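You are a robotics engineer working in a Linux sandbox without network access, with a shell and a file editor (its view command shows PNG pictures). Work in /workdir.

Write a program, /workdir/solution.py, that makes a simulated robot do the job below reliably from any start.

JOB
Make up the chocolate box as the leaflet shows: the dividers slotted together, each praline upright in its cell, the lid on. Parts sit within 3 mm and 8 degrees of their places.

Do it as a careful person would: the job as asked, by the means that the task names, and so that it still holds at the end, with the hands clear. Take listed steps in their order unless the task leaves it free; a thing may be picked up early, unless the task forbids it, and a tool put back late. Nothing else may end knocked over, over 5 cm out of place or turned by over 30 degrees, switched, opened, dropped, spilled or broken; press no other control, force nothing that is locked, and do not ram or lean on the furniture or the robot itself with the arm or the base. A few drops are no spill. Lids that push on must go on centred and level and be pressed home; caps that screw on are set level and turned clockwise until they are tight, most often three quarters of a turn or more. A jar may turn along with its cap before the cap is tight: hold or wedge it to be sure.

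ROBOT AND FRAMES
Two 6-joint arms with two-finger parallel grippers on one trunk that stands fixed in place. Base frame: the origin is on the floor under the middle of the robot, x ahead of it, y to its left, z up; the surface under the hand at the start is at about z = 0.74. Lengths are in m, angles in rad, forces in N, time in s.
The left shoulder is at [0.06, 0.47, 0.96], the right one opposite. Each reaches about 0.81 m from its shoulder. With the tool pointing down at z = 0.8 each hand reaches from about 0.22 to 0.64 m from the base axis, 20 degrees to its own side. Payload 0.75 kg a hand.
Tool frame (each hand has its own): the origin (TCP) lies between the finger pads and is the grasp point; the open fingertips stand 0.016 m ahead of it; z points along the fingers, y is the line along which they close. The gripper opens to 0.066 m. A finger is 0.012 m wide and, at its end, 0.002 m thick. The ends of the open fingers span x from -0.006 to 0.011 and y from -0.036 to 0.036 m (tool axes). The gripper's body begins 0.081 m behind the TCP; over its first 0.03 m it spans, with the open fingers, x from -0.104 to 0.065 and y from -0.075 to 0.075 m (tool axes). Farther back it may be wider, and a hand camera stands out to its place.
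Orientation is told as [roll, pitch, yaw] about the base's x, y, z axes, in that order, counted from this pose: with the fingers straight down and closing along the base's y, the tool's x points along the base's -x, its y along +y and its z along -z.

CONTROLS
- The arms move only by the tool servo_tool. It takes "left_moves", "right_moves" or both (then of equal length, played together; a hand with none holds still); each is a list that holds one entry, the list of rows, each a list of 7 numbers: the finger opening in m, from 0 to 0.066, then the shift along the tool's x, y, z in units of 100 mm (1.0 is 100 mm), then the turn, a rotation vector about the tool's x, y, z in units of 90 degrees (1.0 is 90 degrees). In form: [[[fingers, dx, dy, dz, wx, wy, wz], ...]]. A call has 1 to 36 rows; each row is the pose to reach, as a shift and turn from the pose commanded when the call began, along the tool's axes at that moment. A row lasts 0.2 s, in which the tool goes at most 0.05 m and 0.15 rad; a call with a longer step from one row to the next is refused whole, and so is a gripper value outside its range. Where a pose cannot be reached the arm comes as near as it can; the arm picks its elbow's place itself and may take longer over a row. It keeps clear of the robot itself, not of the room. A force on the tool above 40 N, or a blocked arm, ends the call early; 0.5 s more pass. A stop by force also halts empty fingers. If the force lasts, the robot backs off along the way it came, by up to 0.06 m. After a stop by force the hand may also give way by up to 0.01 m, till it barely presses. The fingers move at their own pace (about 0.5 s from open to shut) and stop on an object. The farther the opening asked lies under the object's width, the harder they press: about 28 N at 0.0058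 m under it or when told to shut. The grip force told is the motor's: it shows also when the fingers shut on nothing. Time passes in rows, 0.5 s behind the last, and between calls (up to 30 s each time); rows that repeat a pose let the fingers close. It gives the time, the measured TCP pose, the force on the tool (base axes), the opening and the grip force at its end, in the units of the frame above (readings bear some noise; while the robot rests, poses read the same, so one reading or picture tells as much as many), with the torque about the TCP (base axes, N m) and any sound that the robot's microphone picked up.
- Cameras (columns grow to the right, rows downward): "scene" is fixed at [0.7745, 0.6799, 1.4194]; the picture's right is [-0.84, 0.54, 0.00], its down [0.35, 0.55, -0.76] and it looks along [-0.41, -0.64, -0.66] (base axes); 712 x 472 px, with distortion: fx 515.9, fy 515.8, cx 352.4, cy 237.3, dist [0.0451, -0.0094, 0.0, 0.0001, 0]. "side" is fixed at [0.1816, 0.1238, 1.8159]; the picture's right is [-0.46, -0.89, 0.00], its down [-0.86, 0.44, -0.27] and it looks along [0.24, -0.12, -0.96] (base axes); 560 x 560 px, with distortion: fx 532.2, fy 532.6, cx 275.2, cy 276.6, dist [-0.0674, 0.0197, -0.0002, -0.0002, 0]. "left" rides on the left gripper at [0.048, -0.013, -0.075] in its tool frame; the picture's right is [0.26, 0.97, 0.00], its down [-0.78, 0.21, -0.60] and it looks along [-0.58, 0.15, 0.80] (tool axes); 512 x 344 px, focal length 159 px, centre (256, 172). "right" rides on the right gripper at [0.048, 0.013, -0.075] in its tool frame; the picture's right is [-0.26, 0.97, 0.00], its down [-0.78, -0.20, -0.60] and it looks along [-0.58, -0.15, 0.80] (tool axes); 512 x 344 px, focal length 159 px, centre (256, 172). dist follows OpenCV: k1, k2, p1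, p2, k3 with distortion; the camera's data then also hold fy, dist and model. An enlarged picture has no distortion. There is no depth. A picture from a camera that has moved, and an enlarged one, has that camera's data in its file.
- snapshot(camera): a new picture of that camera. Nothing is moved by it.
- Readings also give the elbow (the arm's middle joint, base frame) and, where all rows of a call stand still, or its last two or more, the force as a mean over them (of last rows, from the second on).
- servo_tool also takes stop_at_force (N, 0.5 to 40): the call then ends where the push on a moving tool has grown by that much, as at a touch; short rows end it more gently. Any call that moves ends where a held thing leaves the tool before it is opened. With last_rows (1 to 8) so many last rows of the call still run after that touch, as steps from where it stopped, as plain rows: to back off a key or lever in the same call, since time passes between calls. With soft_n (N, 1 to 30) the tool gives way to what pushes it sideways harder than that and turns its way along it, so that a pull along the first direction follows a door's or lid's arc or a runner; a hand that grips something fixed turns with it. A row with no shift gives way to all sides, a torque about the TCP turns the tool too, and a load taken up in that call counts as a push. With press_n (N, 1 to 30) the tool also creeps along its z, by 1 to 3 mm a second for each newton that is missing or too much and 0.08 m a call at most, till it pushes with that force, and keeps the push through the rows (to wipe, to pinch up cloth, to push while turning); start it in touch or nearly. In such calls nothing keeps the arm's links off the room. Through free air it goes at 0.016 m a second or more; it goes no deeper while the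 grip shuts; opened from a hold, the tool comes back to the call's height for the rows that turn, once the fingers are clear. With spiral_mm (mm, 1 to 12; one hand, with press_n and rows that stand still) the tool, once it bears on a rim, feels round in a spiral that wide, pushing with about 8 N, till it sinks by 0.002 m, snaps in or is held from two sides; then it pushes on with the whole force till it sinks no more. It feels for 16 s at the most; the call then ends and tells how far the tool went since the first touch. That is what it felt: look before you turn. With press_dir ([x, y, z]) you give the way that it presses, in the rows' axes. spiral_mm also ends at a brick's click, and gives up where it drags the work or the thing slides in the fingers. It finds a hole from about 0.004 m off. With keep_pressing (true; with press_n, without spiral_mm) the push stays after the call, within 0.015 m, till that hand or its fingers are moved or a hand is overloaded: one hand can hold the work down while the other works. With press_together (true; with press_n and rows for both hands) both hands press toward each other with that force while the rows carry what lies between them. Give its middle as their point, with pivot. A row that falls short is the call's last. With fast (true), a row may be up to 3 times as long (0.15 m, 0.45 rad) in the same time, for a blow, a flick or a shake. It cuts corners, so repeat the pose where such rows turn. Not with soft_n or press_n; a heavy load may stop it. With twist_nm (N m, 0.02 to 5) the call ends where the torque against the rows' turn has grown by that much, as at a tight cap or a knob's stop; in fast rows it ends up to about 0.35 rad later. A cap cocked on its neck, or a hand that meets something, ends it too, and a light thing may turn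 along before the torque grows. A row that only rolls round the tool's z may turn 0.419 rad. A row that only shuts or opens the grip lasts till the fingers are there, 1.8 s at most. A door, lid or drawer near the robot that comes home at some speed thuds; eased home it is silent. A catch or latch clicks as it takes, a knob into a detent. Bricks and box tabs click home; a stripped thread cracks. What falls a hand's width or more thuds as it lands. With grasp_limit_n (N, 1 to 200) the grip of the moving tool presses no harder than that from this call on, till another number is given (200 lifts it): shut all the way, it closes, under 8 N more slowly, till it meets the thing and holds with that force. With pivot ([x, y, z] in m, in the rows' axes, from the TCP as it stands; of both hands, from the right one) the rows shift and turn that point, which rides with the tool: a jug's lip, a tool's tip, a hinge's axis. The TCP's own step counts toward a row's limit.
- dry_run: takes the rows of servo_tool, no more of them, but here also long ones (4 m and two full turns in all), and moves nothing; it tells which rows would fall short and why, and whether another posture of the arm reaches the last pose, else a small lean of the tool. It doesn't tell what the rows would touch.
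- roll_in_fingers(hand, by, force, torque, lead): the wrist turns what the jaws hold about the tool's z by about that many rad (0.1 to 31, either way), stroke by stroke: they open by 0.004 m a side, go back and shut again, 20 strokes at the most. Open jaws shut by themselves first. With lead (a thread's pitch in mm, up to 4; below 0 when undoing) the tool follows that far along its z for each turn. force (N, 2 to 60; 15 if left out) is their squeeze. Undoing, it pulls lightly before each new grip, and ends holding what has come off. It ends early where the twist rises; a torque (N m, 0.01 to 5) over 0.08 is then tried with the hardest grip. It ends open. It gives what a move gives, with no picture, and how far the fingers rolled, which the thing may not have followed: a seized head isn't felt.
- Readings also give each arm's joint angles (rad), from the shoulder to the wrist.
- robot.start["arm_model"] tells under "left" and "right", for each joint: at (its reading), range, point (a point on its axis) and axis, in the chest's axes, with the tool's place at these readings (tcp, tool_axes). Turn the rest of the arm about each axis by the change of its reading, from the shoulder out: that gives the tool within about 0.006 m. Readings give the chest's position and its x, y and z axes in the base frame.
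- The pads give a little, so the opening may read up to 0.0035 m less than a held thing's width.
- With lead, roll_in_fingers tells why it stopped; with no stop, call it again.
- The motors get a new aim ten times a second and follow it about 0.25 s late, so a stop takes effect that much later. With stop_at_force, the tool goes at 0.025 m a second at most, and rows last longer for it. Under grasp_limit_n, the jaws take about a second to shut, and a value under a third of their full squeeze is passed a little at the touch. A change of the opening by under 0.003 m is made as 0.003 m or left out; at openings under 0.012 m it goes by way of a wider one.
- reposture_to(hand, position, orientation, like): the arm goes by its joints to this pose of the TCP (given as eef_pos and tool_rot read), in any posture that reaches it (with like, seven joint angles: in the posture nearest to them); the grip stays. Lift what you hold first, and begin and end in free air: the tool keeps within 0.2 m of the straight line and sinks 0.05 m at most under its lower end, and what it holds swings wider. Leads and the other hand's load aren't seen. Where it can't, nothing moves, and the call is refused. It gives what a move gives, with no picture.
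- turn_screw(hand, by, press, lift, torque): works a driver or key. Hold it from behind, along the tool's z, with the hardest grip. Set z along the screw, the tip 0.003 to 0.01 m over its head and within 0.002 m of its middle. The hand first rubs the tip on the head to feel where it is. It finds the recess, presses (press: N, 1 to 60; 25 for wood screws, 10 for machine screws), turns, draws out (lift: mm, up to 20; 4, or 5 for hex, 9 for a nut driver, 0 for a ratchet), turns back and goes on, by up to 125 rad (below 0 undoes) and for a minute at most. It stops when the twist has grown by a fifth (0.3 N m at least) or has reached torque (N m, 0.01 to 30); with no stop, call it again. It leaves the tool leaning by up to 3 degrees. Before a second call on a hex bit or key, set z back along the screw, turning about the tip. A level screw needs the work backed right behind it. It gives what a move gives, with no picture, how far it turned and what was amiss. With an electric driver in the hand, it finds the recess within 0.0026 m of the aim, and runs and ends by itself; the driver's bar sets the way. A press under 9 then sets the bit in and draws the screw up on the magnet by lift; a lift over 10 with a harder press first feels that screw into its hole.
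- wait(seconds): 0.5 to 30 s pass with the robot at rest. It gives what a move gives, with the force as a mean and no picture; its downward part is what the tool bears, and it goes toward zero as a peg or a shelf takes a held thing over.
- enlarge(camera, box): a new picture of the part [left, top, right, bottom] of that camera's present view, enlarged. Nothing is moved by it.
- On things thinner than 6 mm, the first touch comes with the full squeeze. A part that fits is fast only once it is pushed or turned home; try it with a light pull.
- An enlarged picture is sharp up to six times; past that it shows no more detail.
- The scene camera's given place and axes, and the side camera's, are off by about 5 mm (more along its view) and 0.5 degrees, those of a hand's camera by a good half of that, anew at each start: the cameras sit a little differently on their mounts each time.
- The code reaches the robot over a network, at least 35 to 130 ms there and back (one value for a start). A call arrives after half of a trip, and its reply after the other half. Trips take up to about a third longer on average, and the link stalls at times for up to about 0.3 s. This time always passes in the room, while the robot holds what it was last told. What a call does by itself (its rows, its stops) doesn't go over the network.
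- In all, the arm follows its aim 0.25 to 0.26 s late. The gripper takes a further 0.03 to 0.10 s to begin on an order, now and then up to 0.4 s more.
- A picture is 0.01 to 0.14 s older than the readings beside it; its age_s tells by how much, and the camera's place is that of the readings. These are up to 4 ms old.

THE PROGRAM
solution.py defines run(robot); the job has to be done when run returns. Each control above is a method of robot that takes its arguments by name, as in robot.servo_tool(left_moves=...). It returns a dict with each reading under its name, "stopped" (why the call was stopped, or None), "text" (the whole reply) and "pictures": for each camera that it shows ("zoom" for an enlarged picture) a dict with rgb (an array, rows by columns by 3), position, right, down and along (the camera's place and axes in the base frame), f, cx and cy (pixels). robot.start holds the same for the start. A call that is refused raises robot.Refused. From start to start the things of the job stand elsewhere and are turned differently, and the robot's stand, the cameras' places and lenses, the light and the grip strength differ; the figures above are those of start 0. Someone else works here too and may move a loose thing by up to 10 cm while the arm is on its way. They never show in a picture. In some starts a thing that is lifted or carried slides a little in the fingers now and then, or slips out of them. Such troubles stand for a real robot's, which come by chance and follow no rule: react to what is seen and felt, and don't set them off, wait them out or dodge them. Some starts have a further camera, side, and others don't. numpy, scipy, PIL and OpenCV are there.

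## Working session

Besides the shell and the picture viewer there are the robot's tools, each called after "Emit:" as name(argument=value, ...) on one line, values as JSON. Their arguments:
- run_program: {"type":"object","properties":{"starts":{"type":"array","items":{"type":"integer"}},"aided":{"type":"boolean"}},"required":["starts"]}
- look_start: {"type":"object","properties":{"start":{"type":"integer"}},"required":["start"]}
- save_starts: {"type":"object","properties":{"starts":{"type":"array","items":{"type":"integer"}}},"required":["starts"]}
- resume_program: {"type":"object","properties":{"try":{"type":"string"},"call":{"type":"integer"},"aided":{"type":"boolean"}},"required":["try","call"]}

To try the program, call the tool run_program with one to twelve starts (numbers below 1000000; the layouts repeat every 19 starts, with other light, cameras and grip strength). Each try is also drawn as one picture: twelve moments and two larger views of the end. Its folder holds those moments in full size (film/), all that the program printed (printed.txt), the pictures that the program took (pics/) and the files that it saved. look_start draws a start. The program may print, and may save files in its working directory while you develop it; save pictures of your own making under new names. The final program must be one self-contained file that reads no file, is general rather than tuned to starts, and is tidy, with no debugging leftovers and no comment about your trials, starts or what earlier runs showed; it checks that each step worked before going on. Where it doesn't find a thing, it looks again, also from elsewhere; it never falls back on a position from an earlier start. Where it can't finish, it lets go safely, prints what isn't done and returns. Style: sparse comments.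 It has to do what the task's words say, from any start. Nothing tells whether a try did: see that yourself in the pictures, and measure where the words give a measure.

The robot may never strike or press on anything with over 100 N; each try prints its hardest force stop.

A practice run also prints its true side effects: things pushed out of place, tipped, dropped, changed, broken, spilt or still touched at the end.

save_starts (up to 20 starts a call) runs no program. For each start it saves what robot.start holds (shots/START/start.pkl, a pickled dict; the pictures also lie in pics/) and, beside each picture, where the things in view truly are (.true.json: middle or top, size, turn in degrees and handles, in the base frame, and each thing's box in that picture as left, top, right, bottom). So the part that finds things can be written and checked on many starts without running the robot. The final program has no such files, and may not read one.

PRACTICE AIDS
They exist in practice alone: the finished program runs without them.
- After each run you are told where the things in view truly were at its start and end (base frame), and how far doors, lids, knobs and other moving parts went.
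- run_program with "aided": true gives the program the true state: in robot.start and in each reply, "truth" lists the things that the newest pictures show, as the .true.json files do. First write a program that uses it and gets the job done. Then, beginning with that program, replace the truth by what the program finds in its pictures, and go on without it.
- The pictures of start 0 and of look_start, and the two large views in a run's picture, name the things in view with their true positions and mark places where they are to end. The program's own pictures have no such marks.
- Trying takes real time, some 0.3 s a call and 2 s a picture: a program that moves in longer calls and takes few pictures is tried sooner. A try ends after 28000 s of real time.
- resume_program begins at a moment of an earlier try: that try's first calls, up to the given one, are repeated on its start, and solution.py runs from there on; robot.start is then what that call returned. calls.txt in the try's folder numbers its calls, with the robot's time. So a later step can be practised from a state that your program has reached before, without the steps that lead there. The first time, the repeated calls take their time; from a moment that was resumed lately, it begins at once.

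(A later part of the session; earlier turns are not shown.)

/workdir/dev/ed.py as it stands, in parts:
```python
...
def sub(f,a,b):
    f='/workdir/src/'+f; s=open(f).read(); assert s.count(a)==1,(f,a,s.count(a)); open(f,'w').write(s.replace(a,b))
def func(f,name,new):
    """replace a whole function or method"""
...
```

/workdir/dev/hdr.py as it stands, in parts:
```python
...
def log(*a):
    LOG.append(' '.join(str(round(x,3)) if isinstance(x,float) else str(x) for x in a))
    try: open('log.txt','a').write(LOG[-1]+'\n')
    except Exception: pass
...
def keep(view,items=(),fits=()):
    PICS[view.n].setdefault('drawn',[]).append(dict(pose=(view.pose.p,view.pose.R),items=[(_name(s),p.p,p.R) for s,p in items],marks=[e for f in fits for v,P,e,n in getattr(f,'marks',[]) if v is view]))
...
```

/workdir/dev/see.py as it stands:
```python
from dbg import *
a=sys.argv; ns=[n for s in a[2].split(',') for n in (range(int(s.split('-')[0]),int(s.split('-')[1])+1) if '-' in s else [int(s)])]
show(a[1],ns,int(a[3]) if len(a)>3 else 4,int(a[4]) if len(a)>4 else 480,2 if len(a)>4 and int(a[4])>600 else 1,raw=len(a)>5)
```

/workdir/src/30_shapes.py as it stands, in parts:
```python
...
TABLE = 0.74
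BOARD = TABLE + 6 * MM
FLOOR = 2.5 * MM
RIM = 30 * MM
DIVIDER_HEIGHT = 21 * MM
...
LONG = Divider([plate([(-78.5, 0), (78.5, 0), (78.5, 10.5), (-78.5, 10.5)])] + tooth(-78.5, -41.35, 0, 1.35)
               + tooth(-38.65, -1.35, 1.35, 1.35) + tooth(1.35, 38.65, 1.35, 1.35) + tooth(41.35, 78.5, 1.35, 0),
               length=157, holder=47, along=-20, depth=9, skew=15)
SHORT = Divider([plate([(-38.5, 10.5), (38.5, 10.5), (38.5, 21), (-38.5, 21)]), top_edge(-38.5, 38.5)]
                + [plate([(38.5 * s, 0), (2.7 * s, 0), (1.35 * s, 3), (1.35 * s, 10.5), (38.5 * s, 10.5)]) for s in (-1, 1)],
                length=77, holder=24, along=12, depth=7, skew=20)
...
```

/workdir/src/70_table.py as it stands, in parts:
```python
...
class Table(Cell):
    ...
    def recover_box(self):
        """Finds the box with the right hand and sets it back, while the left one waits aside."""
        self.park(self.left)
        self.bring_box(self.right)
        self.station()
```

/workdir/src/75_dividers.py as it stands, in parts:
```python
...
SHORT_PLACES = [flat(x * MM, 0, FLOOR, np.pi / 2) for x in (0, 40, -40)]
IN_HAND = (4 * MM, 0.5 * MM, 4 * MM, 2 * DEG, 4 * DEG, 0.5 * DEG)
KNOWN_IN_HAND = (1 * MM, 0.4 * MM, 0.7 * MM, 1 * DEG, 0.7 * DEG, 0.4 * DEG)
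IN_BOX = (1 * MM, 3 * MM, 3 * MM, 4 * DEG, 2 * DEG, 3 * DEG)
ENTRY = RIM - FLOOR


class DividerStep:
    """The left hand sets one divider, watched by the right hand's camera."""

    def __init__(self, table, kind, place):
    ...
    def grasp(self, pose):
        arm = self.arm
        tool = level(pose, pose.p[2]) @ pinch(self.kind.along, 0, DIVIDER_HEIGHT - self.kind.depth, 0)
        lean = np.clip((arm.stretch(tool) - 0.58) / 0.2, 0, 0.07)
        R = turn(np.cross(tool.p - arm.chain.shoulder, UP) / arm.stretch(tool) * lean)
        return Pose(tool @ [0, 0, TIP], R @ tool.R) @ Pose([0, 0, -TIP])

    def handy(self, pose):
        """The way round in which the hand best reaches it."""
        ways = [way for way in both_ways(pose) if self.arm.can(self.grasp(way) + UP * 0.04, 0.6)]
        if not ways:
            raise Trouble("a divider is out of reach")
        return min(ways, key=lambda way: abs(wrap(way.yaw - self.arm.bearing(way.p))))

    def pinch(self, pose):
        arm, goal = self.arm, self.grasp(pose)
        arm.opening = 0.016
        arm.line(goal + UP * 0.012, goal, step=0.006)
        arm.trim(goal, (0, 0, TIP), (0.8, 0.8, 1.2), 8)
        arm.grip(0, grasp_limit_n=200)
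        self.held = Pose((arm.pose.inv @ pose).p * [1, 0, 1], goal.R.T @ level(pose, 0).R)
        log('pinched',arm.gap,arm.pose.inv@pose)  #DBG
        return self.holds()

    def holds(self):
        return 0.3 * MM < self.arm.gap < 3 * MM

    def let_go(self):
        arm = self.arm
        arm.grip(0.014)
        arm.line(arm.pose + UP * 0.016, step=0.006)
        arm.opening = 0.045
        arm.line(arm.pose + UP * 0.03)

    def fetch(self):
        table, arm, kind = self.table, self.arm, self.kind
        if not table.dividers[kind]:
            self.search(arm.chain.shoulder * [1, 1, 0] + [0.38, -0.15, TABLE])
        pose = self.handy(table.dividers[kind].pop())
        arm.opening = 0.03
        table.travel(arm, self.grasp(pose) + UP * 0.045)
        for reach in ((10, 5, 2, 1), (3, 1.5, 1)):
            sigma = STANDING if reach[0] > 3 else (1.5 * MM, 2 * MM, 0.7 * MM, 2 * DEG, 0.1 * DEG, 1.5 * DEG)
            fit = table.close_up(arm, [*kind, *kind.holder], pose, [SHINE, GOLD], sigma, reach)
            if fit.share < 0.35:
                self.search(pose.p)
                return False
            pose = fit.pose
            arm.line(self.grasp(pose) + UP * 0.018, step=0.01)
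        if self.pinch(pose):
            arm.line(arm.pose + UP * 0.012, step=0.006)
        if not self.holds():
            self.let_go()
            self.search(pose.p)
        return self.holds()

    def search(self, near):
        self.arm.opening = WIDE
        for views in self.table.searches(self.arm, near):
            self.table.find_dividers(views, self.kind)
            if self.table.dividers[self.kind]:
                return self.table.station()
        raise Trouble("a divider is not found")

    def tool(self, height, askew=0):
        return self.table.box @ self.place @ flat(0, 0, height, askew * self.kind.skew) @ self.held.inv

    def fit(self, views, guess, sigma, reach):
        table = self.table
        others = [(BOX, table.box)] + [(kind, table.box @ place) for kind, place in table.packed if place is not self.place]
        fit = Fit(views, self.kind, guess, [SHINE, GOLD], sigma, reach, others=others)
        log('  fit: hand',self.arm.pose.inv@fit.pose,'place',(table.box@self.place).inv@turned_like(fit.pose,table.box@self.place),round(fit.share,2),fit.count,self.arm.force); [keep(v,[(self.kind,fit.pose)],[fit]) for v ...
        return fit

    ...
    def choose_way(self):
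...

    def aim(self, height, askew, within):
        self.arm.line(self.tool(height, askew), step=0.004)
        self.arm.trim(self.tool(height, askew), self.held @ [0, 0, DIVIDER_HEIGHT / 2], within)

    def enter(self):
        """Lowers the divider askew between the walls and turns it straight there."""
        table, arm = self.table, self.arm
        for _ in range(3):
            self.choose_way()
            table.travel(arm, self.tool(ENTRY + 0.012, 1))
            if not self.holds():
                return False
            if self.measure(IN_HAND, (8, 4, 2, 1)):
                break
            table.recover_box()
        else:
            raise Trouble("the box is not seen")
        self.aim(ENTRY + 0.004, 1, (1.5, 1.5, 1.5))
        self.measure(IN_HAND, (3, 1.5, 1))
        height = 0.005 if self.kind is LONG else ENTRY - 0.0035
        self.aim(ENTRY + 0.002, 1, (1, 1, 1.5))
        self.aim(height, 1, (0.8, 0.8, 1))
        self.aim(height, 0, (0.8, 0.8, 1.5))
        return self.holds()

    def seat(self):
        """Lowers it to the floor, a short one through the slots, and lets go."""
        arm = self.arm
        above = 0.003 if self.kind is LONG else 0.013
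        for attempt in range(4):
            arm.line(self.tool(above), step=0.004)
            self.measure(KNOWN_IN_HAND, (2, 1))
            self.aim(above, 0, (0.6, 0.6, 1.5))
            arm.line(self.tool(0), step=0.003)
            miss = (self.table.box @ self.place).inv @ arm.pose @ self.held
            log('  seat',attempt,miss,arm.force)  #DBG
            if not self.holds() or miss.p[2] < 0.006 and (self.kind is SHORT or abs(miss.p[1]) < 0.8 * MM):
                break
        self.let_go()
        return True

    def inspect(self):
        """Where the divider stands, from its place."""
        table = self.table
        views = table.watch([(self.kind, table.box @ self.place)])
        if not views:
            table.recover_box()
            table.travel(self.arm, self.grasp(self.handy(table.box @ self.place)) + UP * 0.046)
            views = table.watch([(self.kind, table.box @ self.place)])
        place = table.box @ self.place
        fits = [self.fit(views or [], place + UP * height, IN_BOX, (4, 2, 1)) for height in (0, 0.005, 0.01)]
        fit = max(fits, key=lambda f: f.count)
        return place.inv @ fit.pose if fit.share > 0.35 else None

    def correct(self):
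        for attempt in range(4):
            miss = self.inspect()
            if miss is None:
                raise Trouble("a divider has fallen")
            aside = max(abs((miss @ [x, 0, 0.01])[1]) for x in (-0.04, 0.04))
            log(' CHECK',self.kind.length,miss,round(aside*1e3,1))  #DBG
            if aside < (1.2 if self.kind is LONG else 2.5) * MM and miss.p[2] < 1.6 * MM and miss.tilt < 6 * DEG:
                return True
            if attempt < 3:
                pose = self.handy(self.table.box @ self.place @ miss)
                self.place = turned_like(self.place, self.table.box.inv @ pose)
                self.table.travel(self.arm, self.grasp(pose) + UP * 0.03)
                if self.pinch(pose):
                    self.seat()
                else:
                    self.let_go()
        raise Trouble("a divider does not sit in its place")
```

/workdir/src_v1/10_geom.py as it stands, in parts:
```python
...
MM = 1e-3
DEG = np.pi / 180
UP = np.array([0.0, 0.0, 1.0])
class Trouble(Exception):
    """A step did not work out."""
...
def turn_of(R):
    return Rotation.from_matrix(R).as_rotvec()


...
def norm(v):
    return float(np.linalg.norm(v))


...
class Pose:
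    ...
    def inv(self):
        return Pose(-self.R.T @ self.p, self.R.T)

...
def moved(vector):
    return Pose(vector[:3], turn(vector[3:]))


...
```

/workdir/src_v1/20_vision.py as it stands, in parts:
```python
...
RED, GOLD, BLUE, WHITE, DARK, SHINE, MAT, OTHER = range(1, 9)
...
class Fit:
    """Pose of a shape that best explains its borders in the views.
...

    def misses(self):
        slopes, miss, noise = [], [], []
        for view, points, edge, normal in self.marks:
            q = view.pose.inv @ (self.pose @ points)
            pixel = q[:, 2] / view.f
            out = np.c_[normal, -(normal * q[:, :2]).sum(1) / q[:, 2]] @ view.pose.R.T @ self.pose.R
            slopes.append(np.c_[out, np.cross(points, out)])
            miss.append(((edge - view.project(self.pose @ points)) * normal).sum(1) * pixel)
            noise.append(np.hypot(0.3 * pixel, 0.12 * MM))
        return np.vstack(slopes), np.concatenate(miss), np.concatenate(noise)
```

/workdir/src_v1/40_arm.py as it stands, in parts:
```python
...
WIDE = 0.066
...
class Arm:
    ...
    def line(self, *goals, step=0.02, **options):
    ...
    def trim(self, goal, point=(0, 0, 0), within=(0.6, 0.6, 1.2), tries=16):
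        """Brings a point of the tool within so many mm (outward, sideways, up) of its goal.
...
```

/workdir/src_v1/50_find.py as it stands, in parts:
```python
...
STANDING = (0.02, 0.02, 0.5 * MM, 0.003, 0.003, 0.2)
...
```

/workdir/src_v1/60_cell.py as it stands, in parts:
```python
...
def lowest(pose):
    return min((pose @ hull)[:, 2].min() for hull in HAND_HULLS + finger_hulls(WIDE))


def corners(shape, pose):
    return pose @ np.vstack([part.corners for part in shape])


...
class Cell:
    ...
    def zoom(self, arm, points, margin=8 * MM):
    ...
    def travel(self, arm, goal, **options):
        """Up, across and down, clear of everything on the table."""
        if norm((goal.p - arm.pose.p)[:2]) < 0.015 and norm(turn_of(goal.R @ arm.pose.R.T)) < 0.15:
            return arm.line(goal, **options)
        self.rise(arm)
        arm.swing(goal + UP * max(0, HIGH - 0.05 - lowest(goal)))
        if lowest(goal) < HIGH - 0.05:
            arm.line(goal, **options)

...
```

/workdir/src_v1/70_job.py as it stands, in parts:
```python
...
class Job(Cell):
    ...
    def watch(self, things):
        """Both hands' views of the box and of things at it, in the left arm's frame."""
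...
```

```bash
cd /workdir; for s in 23 31; do echo == $s; sed -n '/^wall/,$p' runs/015_start$s/log.txt | grep -v '^ *watch' | cut -c1-170 | awk '/trim/{printf "%s/%s ",$2,$3; next}{print}' | head -52; done
```

```text
== 23
wall 0.002
close left 60 <[373.2  94.1 739.2] [  0.1  -0.  150.1]> 1.0 382
close left 61 <[530.2 394.6 745.3] [  0.   -0.  -92.2]> 0.76 329
close left 62 <[531.1 394.2 745.7] [  1.5  -1.6 -92.1]> 0.78 338
4/True pinched 0.001 <[-20.6  -0.8  29.3] [  0.4 179.1  -2.4]>
  fit: hand <[-19.5   0.2  27.5] [  0.1 179.1  -0.2]> place <[-0.1  0.3 39.4] [ 0.6 -0.6 15.1]> 0.74 357 [ 0.3 -1.7  3.3]
2/True   fit: hand <[-18.9   0.1  27.3] [  0.2 179.    0.3]> place <[ 0.7 -0.3 31.2] [-0.3 -0.1 14.9]> 0.78 383 [-2.   2.3 -1.5]
1/True 1/True 4/True   fit: hand <[-19.    0.3  26.8] [ -0.2 179.    0.3]> place <[-0.8  1.   1.6] [-0.5  0.1 -0.2]> 0.84 349 [-6.3  7.8  2.8]
6/True   seat 0 <[-0.7  0.3  0.9] [-0.1  0.1 -0. ]> [ 2.9 -2.8  6.5]
  fit: hand <[-19.7  -0.2  69.9] [  0.1 179.1   0.1]> place <[-0.7  1.   0.5] [ 0.3 -0.   0.5]> 0.9 603 [ 0.  -0.7 -7.6]
  fit: hand <[-19.7  -0.2  69.9] [  0.1 179.1   0.1]> place <[-0.7  1.   0.5] [ 0.3 -0.   0.5]> 0.9 600 [ 0.  -0.7 -7.6]
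  fit: hand <[-19.6   0.6  66.6] [  0.  179.3  -4.8]> place <[-0.7  1.8  3.9] [3.4 0.3 0.5]> 0.56 457 [ 0.  -0.7 -7.6]
 CHECK 157 <[-0.7  1.   0.5] [ 0.3 -0.   0.5]> 1.3
0/True pinched 0.001 <[-20.9   0.3  28. ] [ -0.1 179.9  -0.7]>
  fit: hand <[-21.3   0.5  26.8] [  0.  179.6   1. ]> place <[0.2 0.5 4.5] [-0.5 -0.2 -0. ]> 0.85 432 [-0.6 -0.1 -7.2]
4/True   seat 0 <[ 0.7 -1.1  1.4] [-0.3 -0.2  0.3]> [-1.7  2.9  6.3]
  fit: hand <[-20.6   0.6  26.5] [  0.  179.6   0.2]> place <[-0.4 -0.6  2.1] [ 0.4 -0.   0. ]> 0.84 432 [ 5.2 -5.4 -8.5]
0/True   seat 1 <[ 0.7 -0.8  1.6] [ 0.1 -0.2 -0.4]> [-4.7  6.5  7.9]
  fit: hand <[-21.    0.5  27. ] [ -0.1 179.6  -0.2]> place <[ 0.2 -0.5  2. ] [ 0.1  0.  -0. ]> 0.82 424 [ 4.9 -6.3 -7. ]
1/True   seat 2 <[-0.   0.3  1.6] [-0.  -0.4 -0.1]> [-5.8  7.1  6.2]
  fit: hand <[-20.9   1.7  69.8] [  0.3 179.8  -1.4]> place <[-0.1  0.7  1. ] [ 0.7 -0.   0.4]> 0.89 622 [ 1.  -0.2 -7.3]
  fit: hand <[-20.9   1.5  69.8] [  0.3 179.8  -0.7]> place <[-0.1  0.6  1. ] [ 0.3 -0.   0.4]> 0.89 619 [ 1.  -0.2 -7.3]
  fit: hand <[-20.8   2.4  66.3] [  0.3 179.9  -6. ]> place <[-0.2  1.5  4.6] [3.7 0.2 0.4]> 0.55 466 [ 1.  -0.2 -7.3]
 CHECK 157 <[-0.1  0.7  1. ] [ 0.7 -0.   0.4]> 0.9
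SHORT
close left 79 <[463.6 462.  746. ] [ 0.   0.1 87.8]> 0.63 143
close left 80 <[461.8 462.2 746.4] [ 3.9  3.8 87.7]> 0.62 144
1/True pinched 0.001 <[12.2  0.4 30. ] [   0.2 -179.4    7.8]>
  fit: hand <[10.8 -0.4 31.2] [   0.  -179.5    0.7]> place <[ 2.3  2.  37.7] [ 0.3  0.4 19.8]> 0.37 83 [0.  0.2 4.1]
2/True   fit: hand <[ 8.5 -0.4 29.8] [   0.  -179.3    0.8]> place <[ 0.5 -0.5 33.1] [-0.   0.7 20. ]> 0.39 82 [-1.2  1.4  3.3]
2/True 7/True 5/True   fit: hand <[ 6.8 -0.7 29.7] [  -1.4 -179.     1.9]> place <[-0.6 -2.9 21.5] [0.1 0.5 1.1]> 0.52 101 [-0.5 -0.1 16.4]
16/False   seat 0 <[-1.2 -6.6 10.2] [-1.3  0.2  0.1]> [ 5.  -7.8  3.7]
  fit: hand <[ 6.7 -0.6 29.7] [  -1.4 -179.     1.7]> place <[-8.6 -4.4 10. ] [-0.5  0.6 -1. ]> 0.25 41 [ 6.  -8.7 -6.4]
0/True   seat 1 <[-0.6 -5.1  9.6] [-0.9  0.3  0.3]> [-10.   10.3  20.5]
  fit: hand <[ 5.7 -0.5 29.8] [  -2.1 -178.9    1.4]> place <[-0.7 -1.5 10.5] [-0.8 -0.2 -0.1]> 0.29 47 [ 6.7 -8.9 -5.9]
16/True   seat 2 <[-0.  -4.6  9.7] [-0.7  0.  -0.3]> [-8.8  9.1 25. ]
  fit: hand <[ 6.6 -0.3 29.6] [  -1.  -179.     0.6]> place <[-0.6 -0.7 11.1] [-1.1 -0.  -0.4]> 0.21 32 [ 8.6 -9.  -6.4]
1/True   seat 3 <[-1.7 -5.2  9.5] [-0.9  0.2  0.2]> [-6.9  7.8 25. ]
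  fit: hand <[ 9.1 -7.4 69.8] [  -5.  -179.5    3.6]> place <[-0.  -1.7  0.1] [ 1.1 -0.8  2.2]> 0.37 103 [ 0.1 -1.7 -5.5]
  fit: hand <[ 9.2 -7.3 68.7] [  -4.9 -179.1    3.7]> place <[-0.2 -1.6  1.1] [ 1.2 -0.4  2.2]> 0.38 113 [ 0.1 -1.7 -5.5]
  fit: hand <[ 9.4 -7.2 66.8] [  -4.8 -178.5    3.7]> place <[-0.4 -1.4  3. ] [1.2 0.2 2.1]> 0.38 119 [ 0.1 -1.7 -5.5]
 CHECK 77 <[-0.4 -1.4  3. ] [1.2 0.2 2.1]> 3.1
7/True pinched 0.0 <[10.7 -1.  29.9] [  0.6 179.6   2.7]>
  fit: hand <[10.5  2.3 72.3] [  -0.7 -179.4   -2.1]> place <[0.  1.6 0.7] [-1.   0.3  2. ]> 0.4 117 [ 0.   0.2 -6.5]
  fit: hand <[10.5  1.4 67.1] [  -0.9 -179.2   -4. ]> place <[-0.   0.7  5.9] [-2.2  0.5  2.1]> 0.35 133 [ 0.   0.2 -6.5]
  fit: hand <[10.6  1.6 63.4] [  -0.9 -179.5   -1.5]> place <[-0.1  1.   9.6] [-0.6  0.3  2.1]> 0.35 129 [ 0.   0.2 -6.5]
 CHECK 77 <[-0.   0.7  5.9] [-2.2  0.5  2.1]> 2.6
2/True pinched 0.0 <[12.  -1.1 29.7] [  -0.3 -179.3   -3. ]>
  fit: hand <[10.3 -1.3 82.9] [  -0.3 -179.6   -1.1]> place <[-0.1  1.8 -0.8] [-1.2  0.6  2.2]> 0.39 116 [ 0.7 -0.8 -6.2]
  fit: hand <[10.3 -1.3 79.9] [  0.1 179.5  -0.2]> place <[-0.1  1.8  2.2] [-0.4 -0.3  2.1]> 0.34 124 [ 0.7 -0.8 -6.2]
  fit: hand <[10.  -2.5 69.1] [  -1.3 -173.    -0.1]> place <[ 0.3  0.7 12.9] [-0.7  7.1  2.9]> 0.31 99 [ 0.7 -0.8 -6.2]
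Traceback (most recent call last):
== 31
wall 0.001
close left 60 <[358.5  68.6 739.9] [  0.1   0.2 150. ]> 1.0 389
close left 61 <[567.7 365.5 745.2] [ -0.    0.1 -90.6]> 0.78 340
close left 62 <[568.  365.4 745.1] [  0.2  -0.2 -90.6]> 0.79 343
2/True pinched 0.001 <[-20.1   0.7  27.9] [  0.5 179.8  -0.8]>
  fit: hand <[-17.7  -0.7  26.7] [  0.2 179.7   0.5]> place <[-2.3 -5.4 41.8] [-0.2 -0.3 14.9]> 0.81 383 [ 1.7 -2.6  3.6]
4/True   fit: hand <[-17.5  -1.2  26.4] [ -0.  179.9   1.2]> place <[-0.6 -0.3 32.7] [-0.6  0.5 14.9]> 0.85 412 [ 2.6 -4.8 -2.5]
0/True 2/True 5/True   fit: hand <[-17.7  -0.9  27.3] [ -0.1 179.7   1.4]> place <[-0.2 -0.4  2.4] [-0.6 -0.5 -0.1]> 0.83 418 [ 1.6 -2.   3.5]
0/True   seat 0 <[ 0.8 -1.   1.8] [-0.2 -0.2 -0.1]> [-6.5  9.6  1.9]
  fit: hand <[-17.9  -1.   26.6] [  0.  179.6   1.2]> place <[ 0.7 -2.2  7.4] [ 0.1 -0.2  0.1]> 0.84 412 [ 1.7 -4.3 -6.2]
5/True   seat 1 <[ 1.3 -0.4  1.7] [ 0.1 -0.2  0.1]> [-7.  10.   1.5]
  fit: hand <[-15.    0.   76.2] [  -0.7 -179.8   -2.1]> place <[ 0.7 -0.5  0.5] [-0.6  0.   0.4]> 0.89 592 [ 0.6  0.2 -7. ]
  fit: hand <[-15.   -0.   76.2] [  -0.7 -179.8   -2.3]> place <[ 0.7 -0.6  0.5] [-0.8  0.   0.4]> 0.89 592 [ 0.6  0.2 -7. ]
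  fit: hand <[-15.2   1.4  65.6] [  -0.7 -179.3    8.9]> place <[ 0.7  0.7 11.1] [6.4 0.3 0.4]> 0.46 348 [ 0.6  0.2 -7. ]
 CHECK 157 <[ 0.7 -0.5  0.5] [-0.6  0.   0.4]> 0.7
SHORT
close left 73 <[497.2 447.4 745.5] [ -0.   -0.  -90.7]> 0.78 171
close left 74 <[497.3 447.5 746. ] [ -0.    0.  -90.7]> 0.81 187
0/True pinched 0.001 <[11.1  0.5 29.2] [  0.1 179.9   0.1]>
  fit: hand <[13.1  0.7 29.3] [  -0.1 -179.3    0.6]> place <[-1.5  0.7 38.9] [ 0.4  0.5 19.9]> 0.71 162 [ 0.8 -3.   4.1]
0/True   fit: hand <[13.4  0.8 29.1] [   0.2 -179.3    0.5]> place <[ 0.1 -0.7 30.8] [ 0.1  0.2 20.4]> 0.7 157 [ 1.5 -2.5  2.9]
0/True 1/True 1/True   fit: hand <[13.9  0.2 28.1] [  -0.2 -178.1    1.7]> place <[-0.9 -0.6 16.1] [ 0.6  1.2 -0.1]> 0.7 139 [ 1.7 -1.8  3.2]
0/True   seat 0 <[0.4 0.  2.1] [ 0.1 -0.   0.1]> [-4.9  7.   8.1]
  fit: hand <[13.9  5.3 76. ] [   0.5 -175.7   10.3]> place <[-0.5  1.9  2.1] [ 4.8  2.1 -0.1]> 0.92 320 [ 0.8 -1.4 -6.1]
  fit: hand <[14.   5.3 75.8] [   0.4 -175.2   10.3]> place <[-0.6  1.9  2.2] [ 4.8  2.6 -0.1]> 0.94 331 [ 0.8 -1.4 -6.1]
  fit: hand <[15.   5.1 74.1] [   0.5 -178.2   10.3]> place <[-1.7  1.8  3.9] [ 4.6 -0.4 -0.1]> 0.94 326 [ 0.8 -1.4 -6.1]
 CHECK 77 <[-0.6  1.9  2.2] [ 4.8  2.6 -0.1]> 1.1
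1/True pinched 0.001 <[12.3 -0.  30.8] [ -0.  177.    6.9]>
  fit: hand <[12.7  0.  30.6] [  0.2 179.9   0.3]> place <[ 0.7  0.5 13.1] [-0.5 -0.2 -0.1]> 0.74 90 [ 2.5 -4.4 -5.8]
5/True   seat 0 <[1.5 0.4 2.3] [ 0.1 -0.  -0. ]> [-2.2  3.7  5.8]
  fit: hand <[11.9  0.4 73.4] [  -0.3 -179.6   -1.7]> place <[ 0.3 -0.2  2.9] [-0.2  0.2 -0.3]> 0.85 277 [ 0.3 -0.7 -6.1]
  fit: hand <[11.8  0.9 73.3] [  -0.3 -179.8    0.4]> place <[0.4 0.3 3. ] [ 1.1  0.1 -0.3]> 0.8 284 [ 0.3 -0.7 -6.1]
  fit: hand <[11.8  0.9 73.2] [  -0.3 -179.8    0.8]> place <[0.4 0.4 3. ] [ 1.4  0.  -0.3]> 0.78 282 [ 0.3 -0.7 -6.1]
 CHECK 77 <[0.4 0.3 3. ] [ 1.1  0.1 -0.3]> 0.3
0/True pinched 0.001 <[11.7 -0.6 30.5] [   1.2 -179.8    1.5]>
  fit: hand <[11.8 -0.  30.4] [ -0.  179.9  -0.4]> place <[-0.4 -0.4 10.7] [-0.1  0.1  0.2]> 0.72 81 [ 6.5 -8.7 -5.9]
1/True   seat 0 <[0.1 0.8 3.1] [ 0.2 -0.   0.1]> [-5.1  8.2 10.7]
  fit: hand <[11.9  2.2 68.5] [  -0.6 -178.8    1.1]> place <[-0.8 -0.5  3.3] [0.5 1.1 0.2]> 0.87 276 [-0.4  0.3 -6.1]
  fit: hand <[11.8  3.9 68.2] [  -0.5 -178.9    8.1]> place <[-0.6  1.1  3.5] [5.  0.8 0.1]> 0.9 313 [-0.4  0.3 -6.1]
  fit: hand <[13.   3.7 68.3] [  -0.5 -178.6    7.3]> place <[-1.8  0.9  3.4] [4.4 1.2 0.1]> 0.89 297 [-0.4  0.3 -6.1]
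 CHECK 77 <[-0.6  1.1  3.5] [5.  0.8 0.1]> 0.4
4/True pinched 0.001 <[12.7  0.6 30.5] [   0.4 -178.9    8. ]>
  fit: hand <[12.2 -0.2 30.5] [  -0.1 -179.9    0.6]> place <[ 0.5  0.2 12.9] [0.  0.2 0.3]> 0.7 87 [ 4.4 -5.  -5.8]
2/True   seat 0 <[1.1 1.  3. ] [ 0.3  0.1 -0.1]> [ 0.2  0.6 11.4]
  fit: hand <[14.  -0.6 69. ] [  -0.8 -178.7    4.8]> place <[-0.1  1.5  4.4] [ 2.9  1.2 -0. ]> 0.86 336 [ 0.2 -1.2 -7. ]
  fit: hand <[14.1 -0.4 68.8] [  -0.8 -178.4    5.7]> place <[-0.2  1.7  4.6] [ 3.5  1.4 -0. ]> 0.91 354 [ 0.2 -1.2 -7. ]
  fit: hand <[14.1 -0.2 68.5] [  -0.8 -178.2    6.7]> place <[-0.3  1.9  4.9] [ 4.1  1.5 -0. ]> 0.87 309 [ 0.2 -1.2 -7. ]
 CHECK 77 <[-0.2  1.7  4.6] [ 3.5  1.4 -0. ]> 1.1
Traceback (most recent call last):
  File "solution.py", line 1308, in run
    c.tag='short'; log('SHORT'); DividerStep(c,SHORT,p).run()
                                 ~~~~~~~~~~~~~~~~~~~~~~~~~~^^
```

```bash
cd /workdir; grep -n 'watch' runs/015_start31/log.txt | awk '{printf "%s:%s ",$3,$4}'; echo; grep -n 'watch' runs/015_start23/log.txt | awk '{printf "%s:%s ",$3,$4}'; cd dev; python3 see.py 015_start31 79-82,87,88 2 760
```

```text
left:63 right:64 left:65 right:66 left:67 right:68 left:69 right:70 left:71 right:72 left:75 right:76 left:77 right:78 left:79 right:80 left:81 right:82 left:83 right:84 left:85 right:86 left:87 right:88 left:89 right:90 left:91 right:92 left:93 right:94 
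left:63 right:64 left:65 right:66 left:67 right:68 left:69 right:70 left:71 right:72 left:73 right:74 left:75 right:76 left:77 right:78 left:81 right:82 left:83 right:84 left:85 right:86 left:87 right:88 left:89 right:90 left:91 right:92 left:93 right:94 left:95 right:96 left:97 right:98 
```

View /workdir/v/a.png

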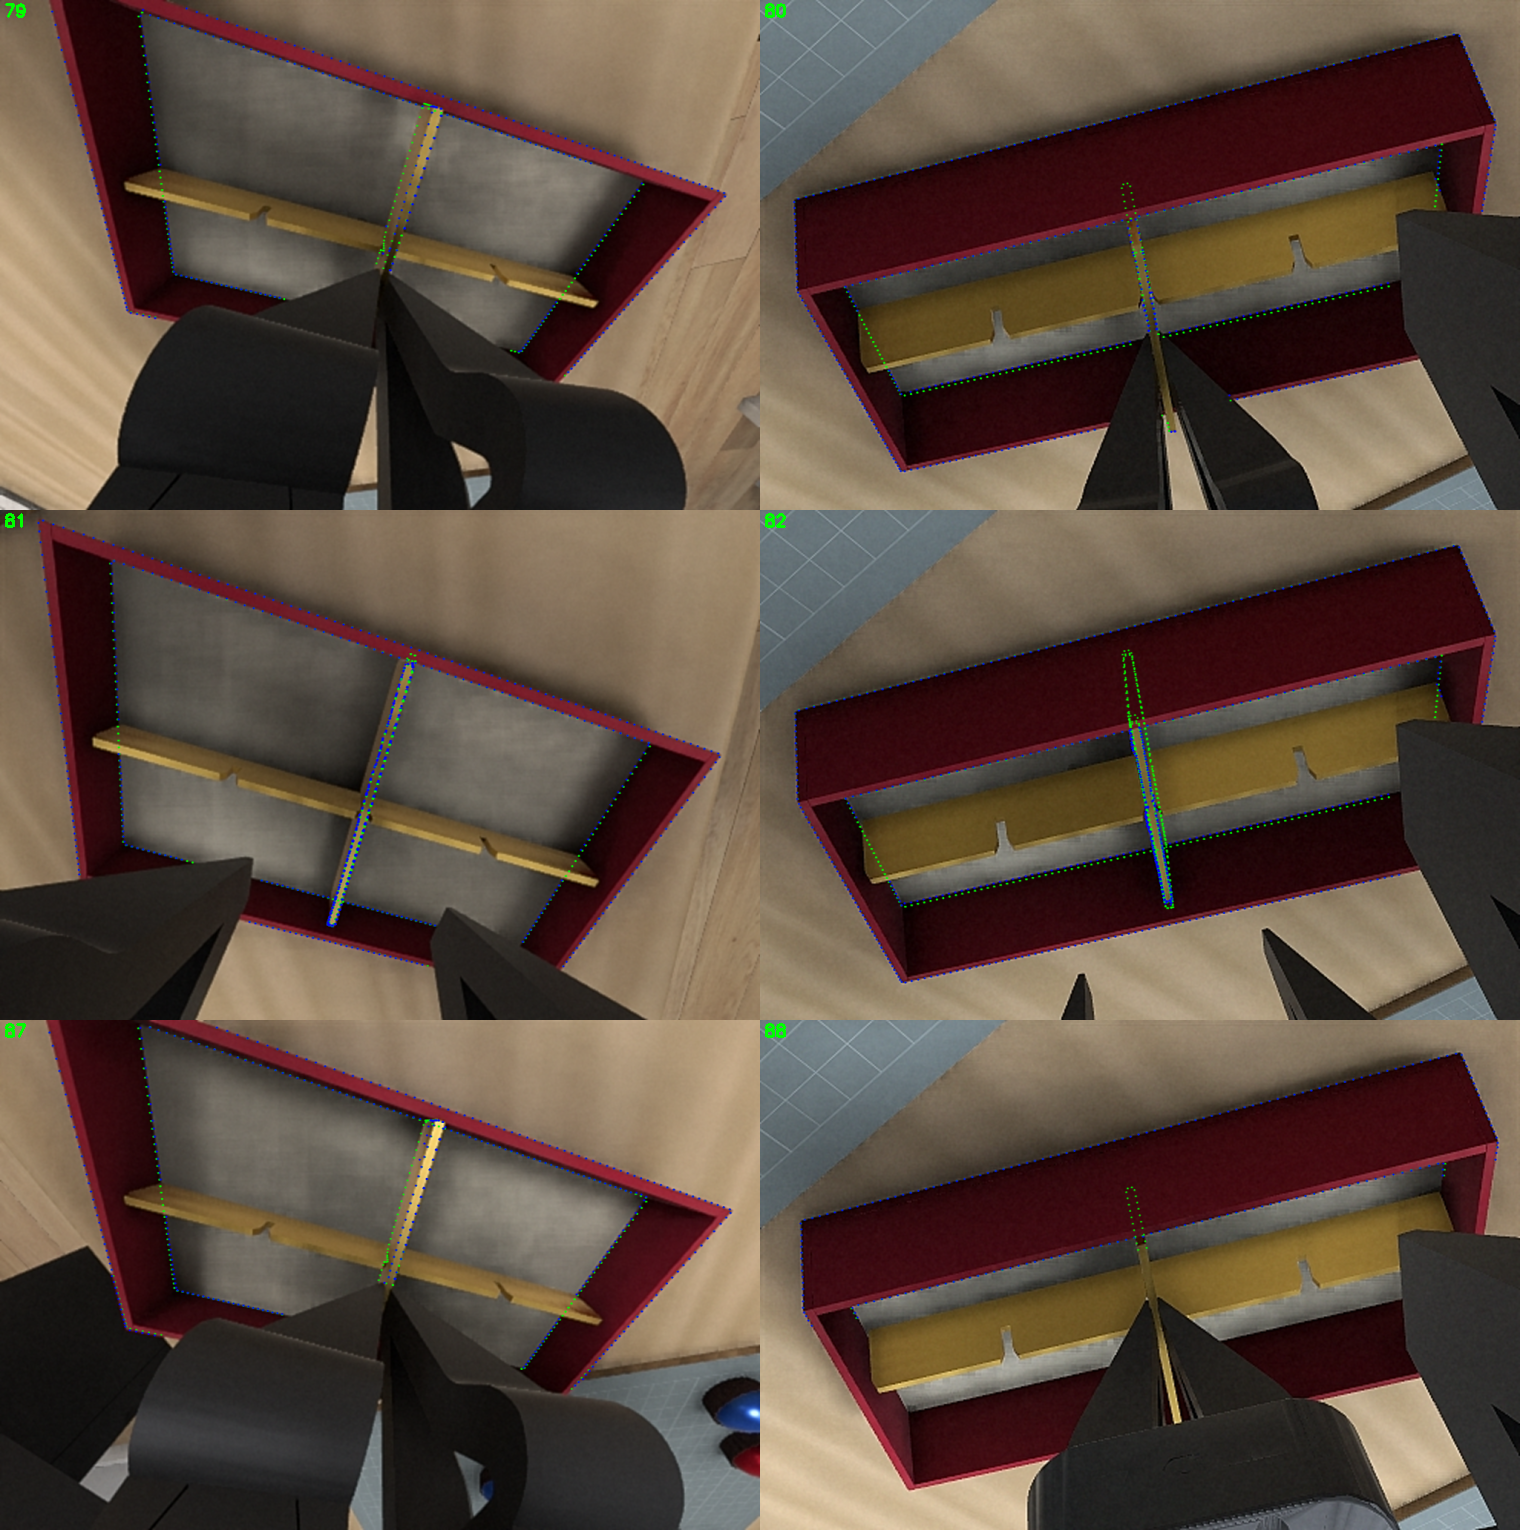

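```bash
cd /workdir/dev; python3 see.py 015_start23 79-86,89,90 4 500
```

```text
(no output)
```

View /workdir/v/a.png

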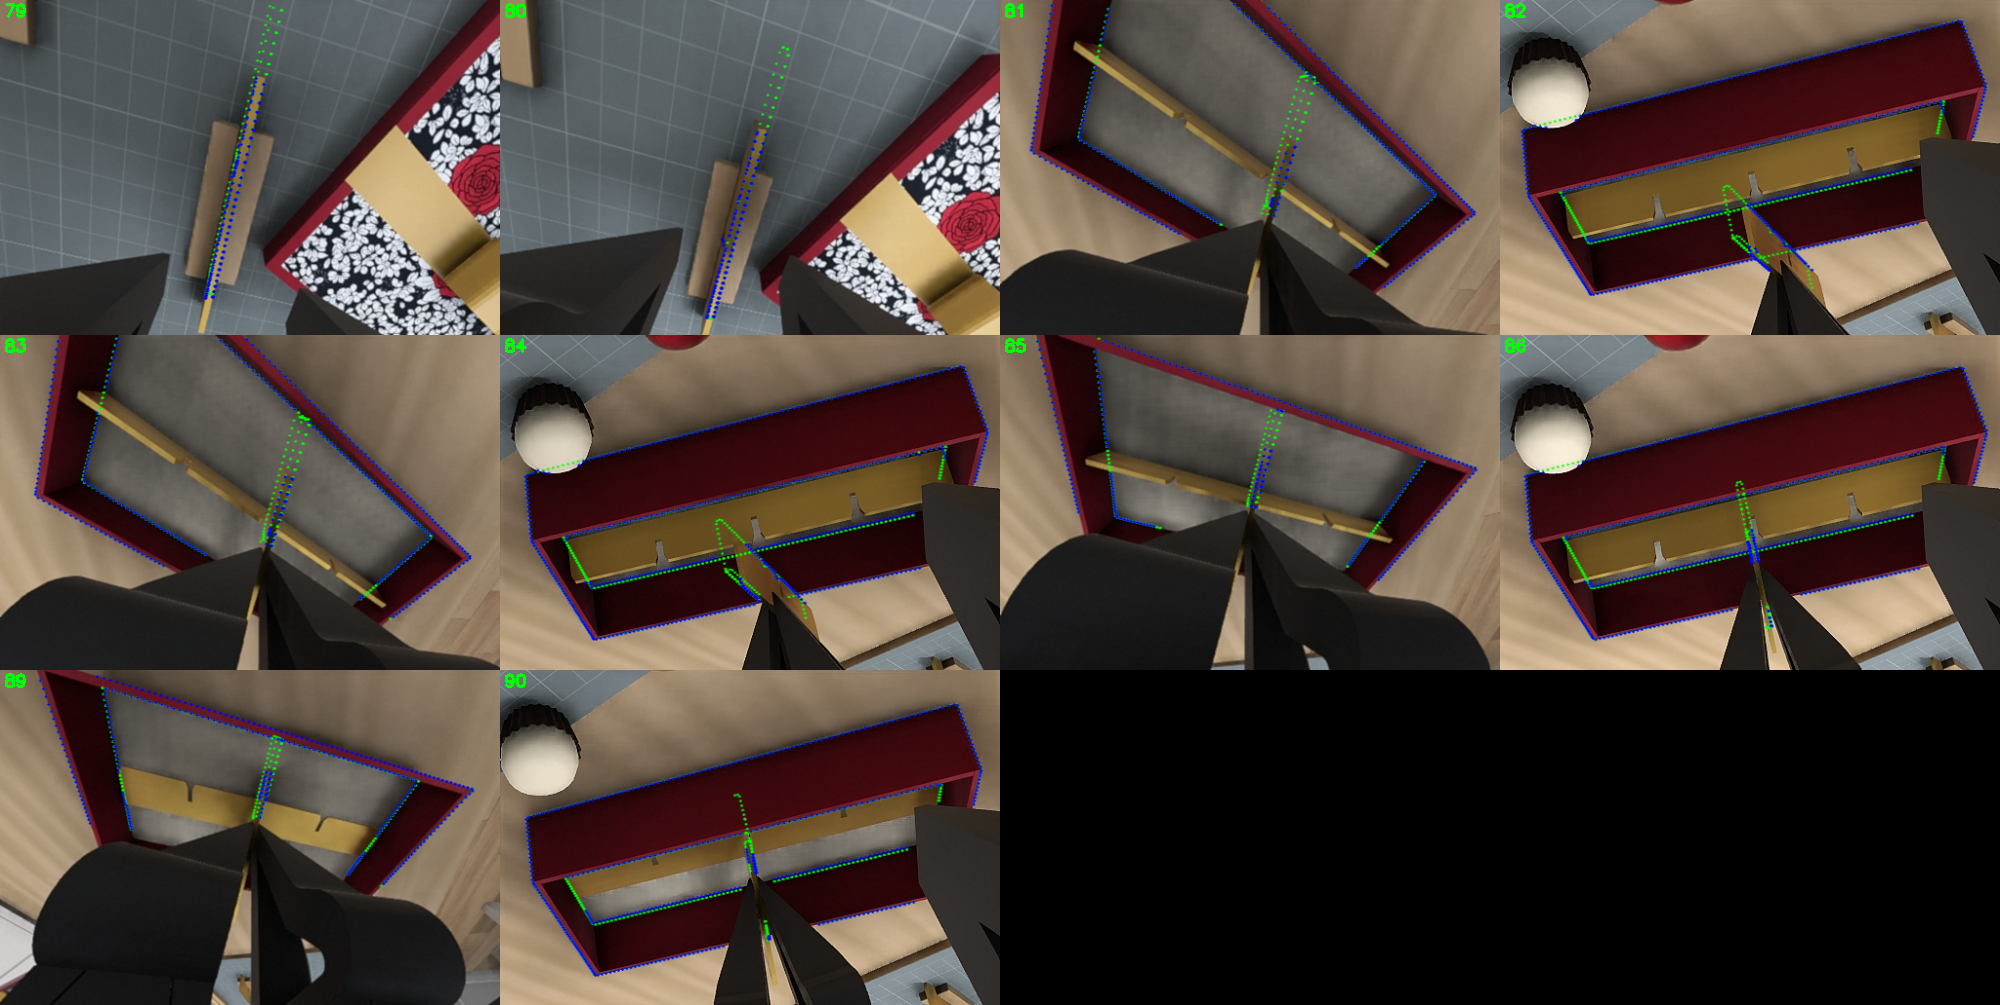

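```bash
cd /workdir; for s in 19 25 39 40; do echo == $s; grep -E 'seat|CHECK|pinched|STOP|False' runs/015_start$s/log.txt | cut -c1-90 | awk '/pinched/{printf "\nP"; next} /seat/{printf " s%s",$2;next} /False/{printf " F";next}{printf " %s",$0}'; echo; done; cat runs/015_start*/log.txt | awk '/trim/{n++; s+=$2; if($2>8)b++}END{print n,s/n,b}'
```

```text
== 19

P s0 s1 s2 s3  CHECK 157 <[-0.5  1.4  1. ] [ 0.7  0.2 -0.1]> 1.4
P s0  CHECK 157 <[-0.4 -0.9  0.9] [-0.   0.1 -0.3]> 1.1
P s0  CHECK 77 <[0.5 0.2 1. ] [-0.3 -0.1 -0. ]> 0.2
P s0  CHECK 77 <[0.4 0.3 1. ] [ 0.4 -0.3 -0.3]> 0.4
P s0  CHECK 77 <[-0.6  1.3  1. ] [ 0.3 -0.3 -0.1]> 1.3
== 25

P s0  CHECK 157 <[0.  0.5 0.8] [1.5 0.1 0.3]> 0.4
P s0  CHECK 77 <[-1.   0.5  2.1] [3.4 1.4 0.4]> 0.4 F
P  CHECK 77 <[0.9 1.1 2. ] [ 5.3 -1.8 -1.3]> 1.2
P s0  CHECK 77 <[0.1 1.7 1.4] [ 3.7  0.2 -0.2]> 1.2
P s0 s1 s2 s3  CHECK 77 <[0.4 1.4 0. ] [ 5.4 -1.4 -1.1]> 1.3
P s0  CHECK 77 <[-0.3  0.4  1. ] [ 0.1 -0.3  0. ]> 0.4
== 39

P s0  CHECK 157 <[-0.1  1.2  0.9] [0.5 0.1 0.5]> 1.4
P s0  CHECK 157 <[ 0.2 -0.4  1. ] [-0.8  0.2  0.4]> 0.5
P s0  CHECK 77 <[-0.3 -0.2  0.9] [ 0.7 -0.2  0.2]> 0.4
P s0  CHECK 77 <[ 0.1 -0.5  1. ] [ 0.5 -0.3 -0. ]> 0.7
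P s0  CHECK 77 <[ 0.5 -0.1  0.7] [ 0.3 -0.1  0.1]> 0.2
== 40

P s0  CHECK 157 <[-0.1  0.2  1. ] [0.8 0.2 0.1]> 0.1
P s0  CHECK 77 <[ 0.7 -0.5  1.2] [-0.3 -0.2 -0.3]> 0.6
P s0  CHECK 77 <[-0.5  0.5  1.2] [ 0.2 -0.4  0. ]> 0.5
P s0  CHECK 77 <[ 0.2 -0.3  0.9] [ 1.2 -0.3  0.2]> 0.6
155 2.16774 5
```

```bash
cd /workdir/dev; python3 - <<'E'
from ed import *
sub('30_shapes.py','FLOOR = 2.5 * MM','FLOOR = 3.2 * MM')
sub('20_vision.py','''    def misses(self):''','''    @staticmethod
    def best(views, shape, guesses, *args, **options):
        return max((Fit(views, shape, guess, *args, **options) for guess in guesses), key=lambda fit: fit.count)

    def misses(self):''')
f='75_dividers.py'
sub(f,'''ENTRY = RIM - FLOOR
''','''ENTRY = RIM - FLOOR


def shifted(pose, lengthwise=(0,), up=(0,)):
    return [pose @ Pose([x * MM, 0, z * MM]) for x in lengthwise for z in up]
''')
sub(f,"KNOWN_IN_HAND = (1 * MM, 0.4 * MM, 0.7 * MM, 1 * DEG, 0.7 * DEG, 0.4 * DEG)","KNOWN_IN_HAND = (0.3 * MM, 0.4 * MM, 0.2 * MM, 0.3 * DEG, 0.2 * DEG, 0.4 * DEG)")
sub(f,"IN_BOX = (1 * MM, 3 * MM, 3 * MM, 4 * DEG, 2 * DEG, 3 * DEG)","IN_BOX = (0.5 * MM, 3 * MM, 3 * MM, 2 * DEG, 1 * DEG, 3 * DEG)")
func(f,'fetch','''
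    def fetch(self):
        table, arm, kind = self.table, self.arm, self.kind
        if not table.dividers[kind]:
            self.search(arm.chain.shoulder * [1, 1, 0] + [0.38, -0.15, TABLE])
        pose = self.handy(table.dividers[kind].pop())
        arm.opening = 0.036
        table.travel(arm, self.grasp(pose) + UP * 0.05)
        for shifts, sigma, reach in ((range(-21, 22, 7), STANDING, (8, 4, 2, 1)), ((0,), IN_HOLDER, (3, 1.5, 1))):
            view = table.zoom(arm, corners(kind, pose), (8 + max(shifts)) * MM)
            fit = Fit.best([view], [*kind, *kind.holder], shifted(pose, shifts), [SHINE, GOLD], sigma, reach)
            log('close',view.n,fit.pose,round(fit.share,2),fit.count); keep(view,[(kind,fit.pose)],[fit])  #DBG
            if fit.share < 0.4:
                self.search(pose.p)
                return False
            pose = fit.pose
            arm.line(self.grasp(pose) + UP * 0.02, step=0.01)
        if self.pinch(pose):
            arm.line(arm.pose + UP * 0.012, step=0.006)
        if not self.holds():
            self.let_go()
            self.search(pose.p)
        return self.holds()
''')
sub(f,"IN_HAND = (4","IN_HOLDER = (1 * MM, 2 * MM, 0.5 * MM, 1.5 * DEG, 0.1 * DEG, 1.5 * DEG)\nIN_HAND = (4")
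sub(f,"def fit(self, views, guess, sigma, reach):","def fit(self, views, guesses, sigma, reach):")
sub(f,"fit = Fit(views, self.kind, guess, [SHINE, GOLD], sigma, reach, others=others)","fit = Fit.best(views, self.kind, guesses, [SHINE, GOLD], sigma, reach, others=others)")
func(f,'measure','''
    def measure(self, sigma):
        """Measures the box and the divider in the hand; tells whether both were seen."""
        guess = self.arm.pose @ self.held
        views = self.table.watch([(self.kind, guess)])
        if not views:
            return False
        fit = self.fit(views, [guess], sigma, (4, 2, 1))
        if fit.share < 0.6 and sigma is IN_HAND:
            tilted = [guess @ moved([0, 0, 0, 0, angle * DEG, 0]) for angle in (-8, 0, 8)]
            fit = self.fit(views, [pose for each in tilted for pose in shifted(each, (-12, -6, 0, 6, 12), (0, -5))], sigma, (4, 2, 1))
        if fit.share > 0.4:
            self.held = self.arm.pose.inv @ fit.pose
        return True
''')
func(f,'aim','''
    def aim(self, height, askew, within):
        """Tells whether it got there; it backs off from what it lands on."""
        arm, goal, middle = self.arm, self.tool(height, askew), self.held @ [0, 0, DIVIDER_HEIGHT / 2]
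        arm.line(goal, step=0.004)
        if (arm.pose @ middle - goal @ middle)[2] > 4.5 * MM:
            log('  blocked',height,goal.inv@arm.pose,arm.force)  #DBG
            arm.line(arm.pose + UP * 0.004)
            return False
        arm.trim(goal, middle, within)
        return True
''')
func(f,'enter','''
    def enter(self):
        """Lowers the divider askew between the walls and turns it straight there."""
        table, arm = self.table, self.arm
        low = 0.005 if self.kind is LONG else ENTRY - 0.003
        for _ in range(5):
            self.choose_way()
            table.travel(arm, self.tool(ENTRY + 0.012, 1))
            if not self.holds():
                return False
            if not self.measure(IN_HAND):
                table.recover_box()
            elif (self.aim(ENTRY + 0.003, 1, (1.2, 1.2, 1.5)) and self.measure(IN_HAND)
                  and self.aim(ENTRY + 0.003, 1, (1.2, 1.2, 1.5)) and self.aim(low, 1, (0.9, 0.9, 1))
                  and self.aim(low, 0, (0.8, 0.8, 1.2))):
                return self.holds()
        raise Trouble("a divider does not go into the box")
''')
func(f,'seat','''
    def seat(self):
        """Lowers it to the floor, a short one through the slots, and lets go."""
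        arm = self.arm
        above = 0.0015 if self.kind is LONG else 0.013
        for attempt in range(4):
            arm.line(self.tool(above + 0.001), step=0.004)
            self.measure(KNOWN_IN_HAND)
            if self.aim(above, 0, (0.6, 0.6, 1.2)) and self.kind is SHORT:
                arm.line(self.tool(0.001), step=0.003)
            miss = (self.table.box @ self.place).inv @ arm.pose @ self.held
            log('  seat',attempt,miss,arm.force,round(arm.gap*1e3,2))  #DBG
            if not self.holds() or miss.p[2] < 0.006:
                break
        self.let_go()
        return True
''')
func(f,'inspect','''
    def inspect(self):
        """Where the divider stands, from its place."""
        table, arm = self.table, self.arm
        for _ in range(3):
            above = self.grasp(self.handy(table.box @ self.place)) + UP * 0.046
            aside = table.box.R[:, 0] * 0.055 * (self.kind is SHORT)
            arm.opening = WIDE
            table.travel(arm, min(above + aside, above + -aside, key=arm.stretch))
            views = table.watch([(self.kind, table.box @ self.place)])
            if views:
                place = table.box @ self.place
                fit = self.fit(views, shifted(place, up=(0, 5, 10)), IN_BOX, (4, 2, 1))
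                return place.inv @ fit.pose if fit.share > 0.5 else None
            table.recover_box()
        raise Trouble("the box is not seen")
''')
sub(f,'''        arm.line(arm.pose + UP * 0.016, step=0.006)
        arm.opening = 0.045
        arm.line(arm.pose + UP * 0.03)
''','''        arm.line(arm.pose + UP * 0.016, arm.pose + UP * 0.046, step=0.008)
''')
sub(f,"log('pinched',arm.gap,","log('pinched',round(arm.gap*1e3,2),")
sub(f,"(1.2 if self.kind is LONG else 2.5) * MM and miss.p[2] < 1.6 * MM","(1.3 if self.kind is LONG else 2.5) * MM and miss.p[2] < 2 * MM")
sub('60_cell.py','''        if norm((goal.p - arm.pose.p)[:2]) < 0.015 and norm(turn_of(goal.R @ arm.pose.R.T)) < 0.15:
            return arm.line(goal, **options)
''','''        reach = 0.015 if min(lowest(goal), lowest(arm.pose)) < TABLE + 0.055 else 0.1
        if norm((goal.p - arm.pose.p)[:2]) < reach and norm(turn_of(goal.R @ arm.pose.R.T)) < 0.15:
            return arm.line(goal, **options)
''')
E
python3 u6.py 2>&1 | tail -3; cat u6.py
```

```text
from dbg import *
IM=[];lab=[]
for st in (1,3,7,10):
    Z=load(f'008_start{st}')
    for n,p in enumerate(Z['pics']):
        if 'praline' in p['tag'][0]:
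            v=view(Z,n); IM.append(v.rgb.astype(np.uint8)[22:322,106:406,::-1]); lab.append(f'{st} {n} {p["tag"][0][:4]}')
mont(IM,10,w=196,labels=lab)
```

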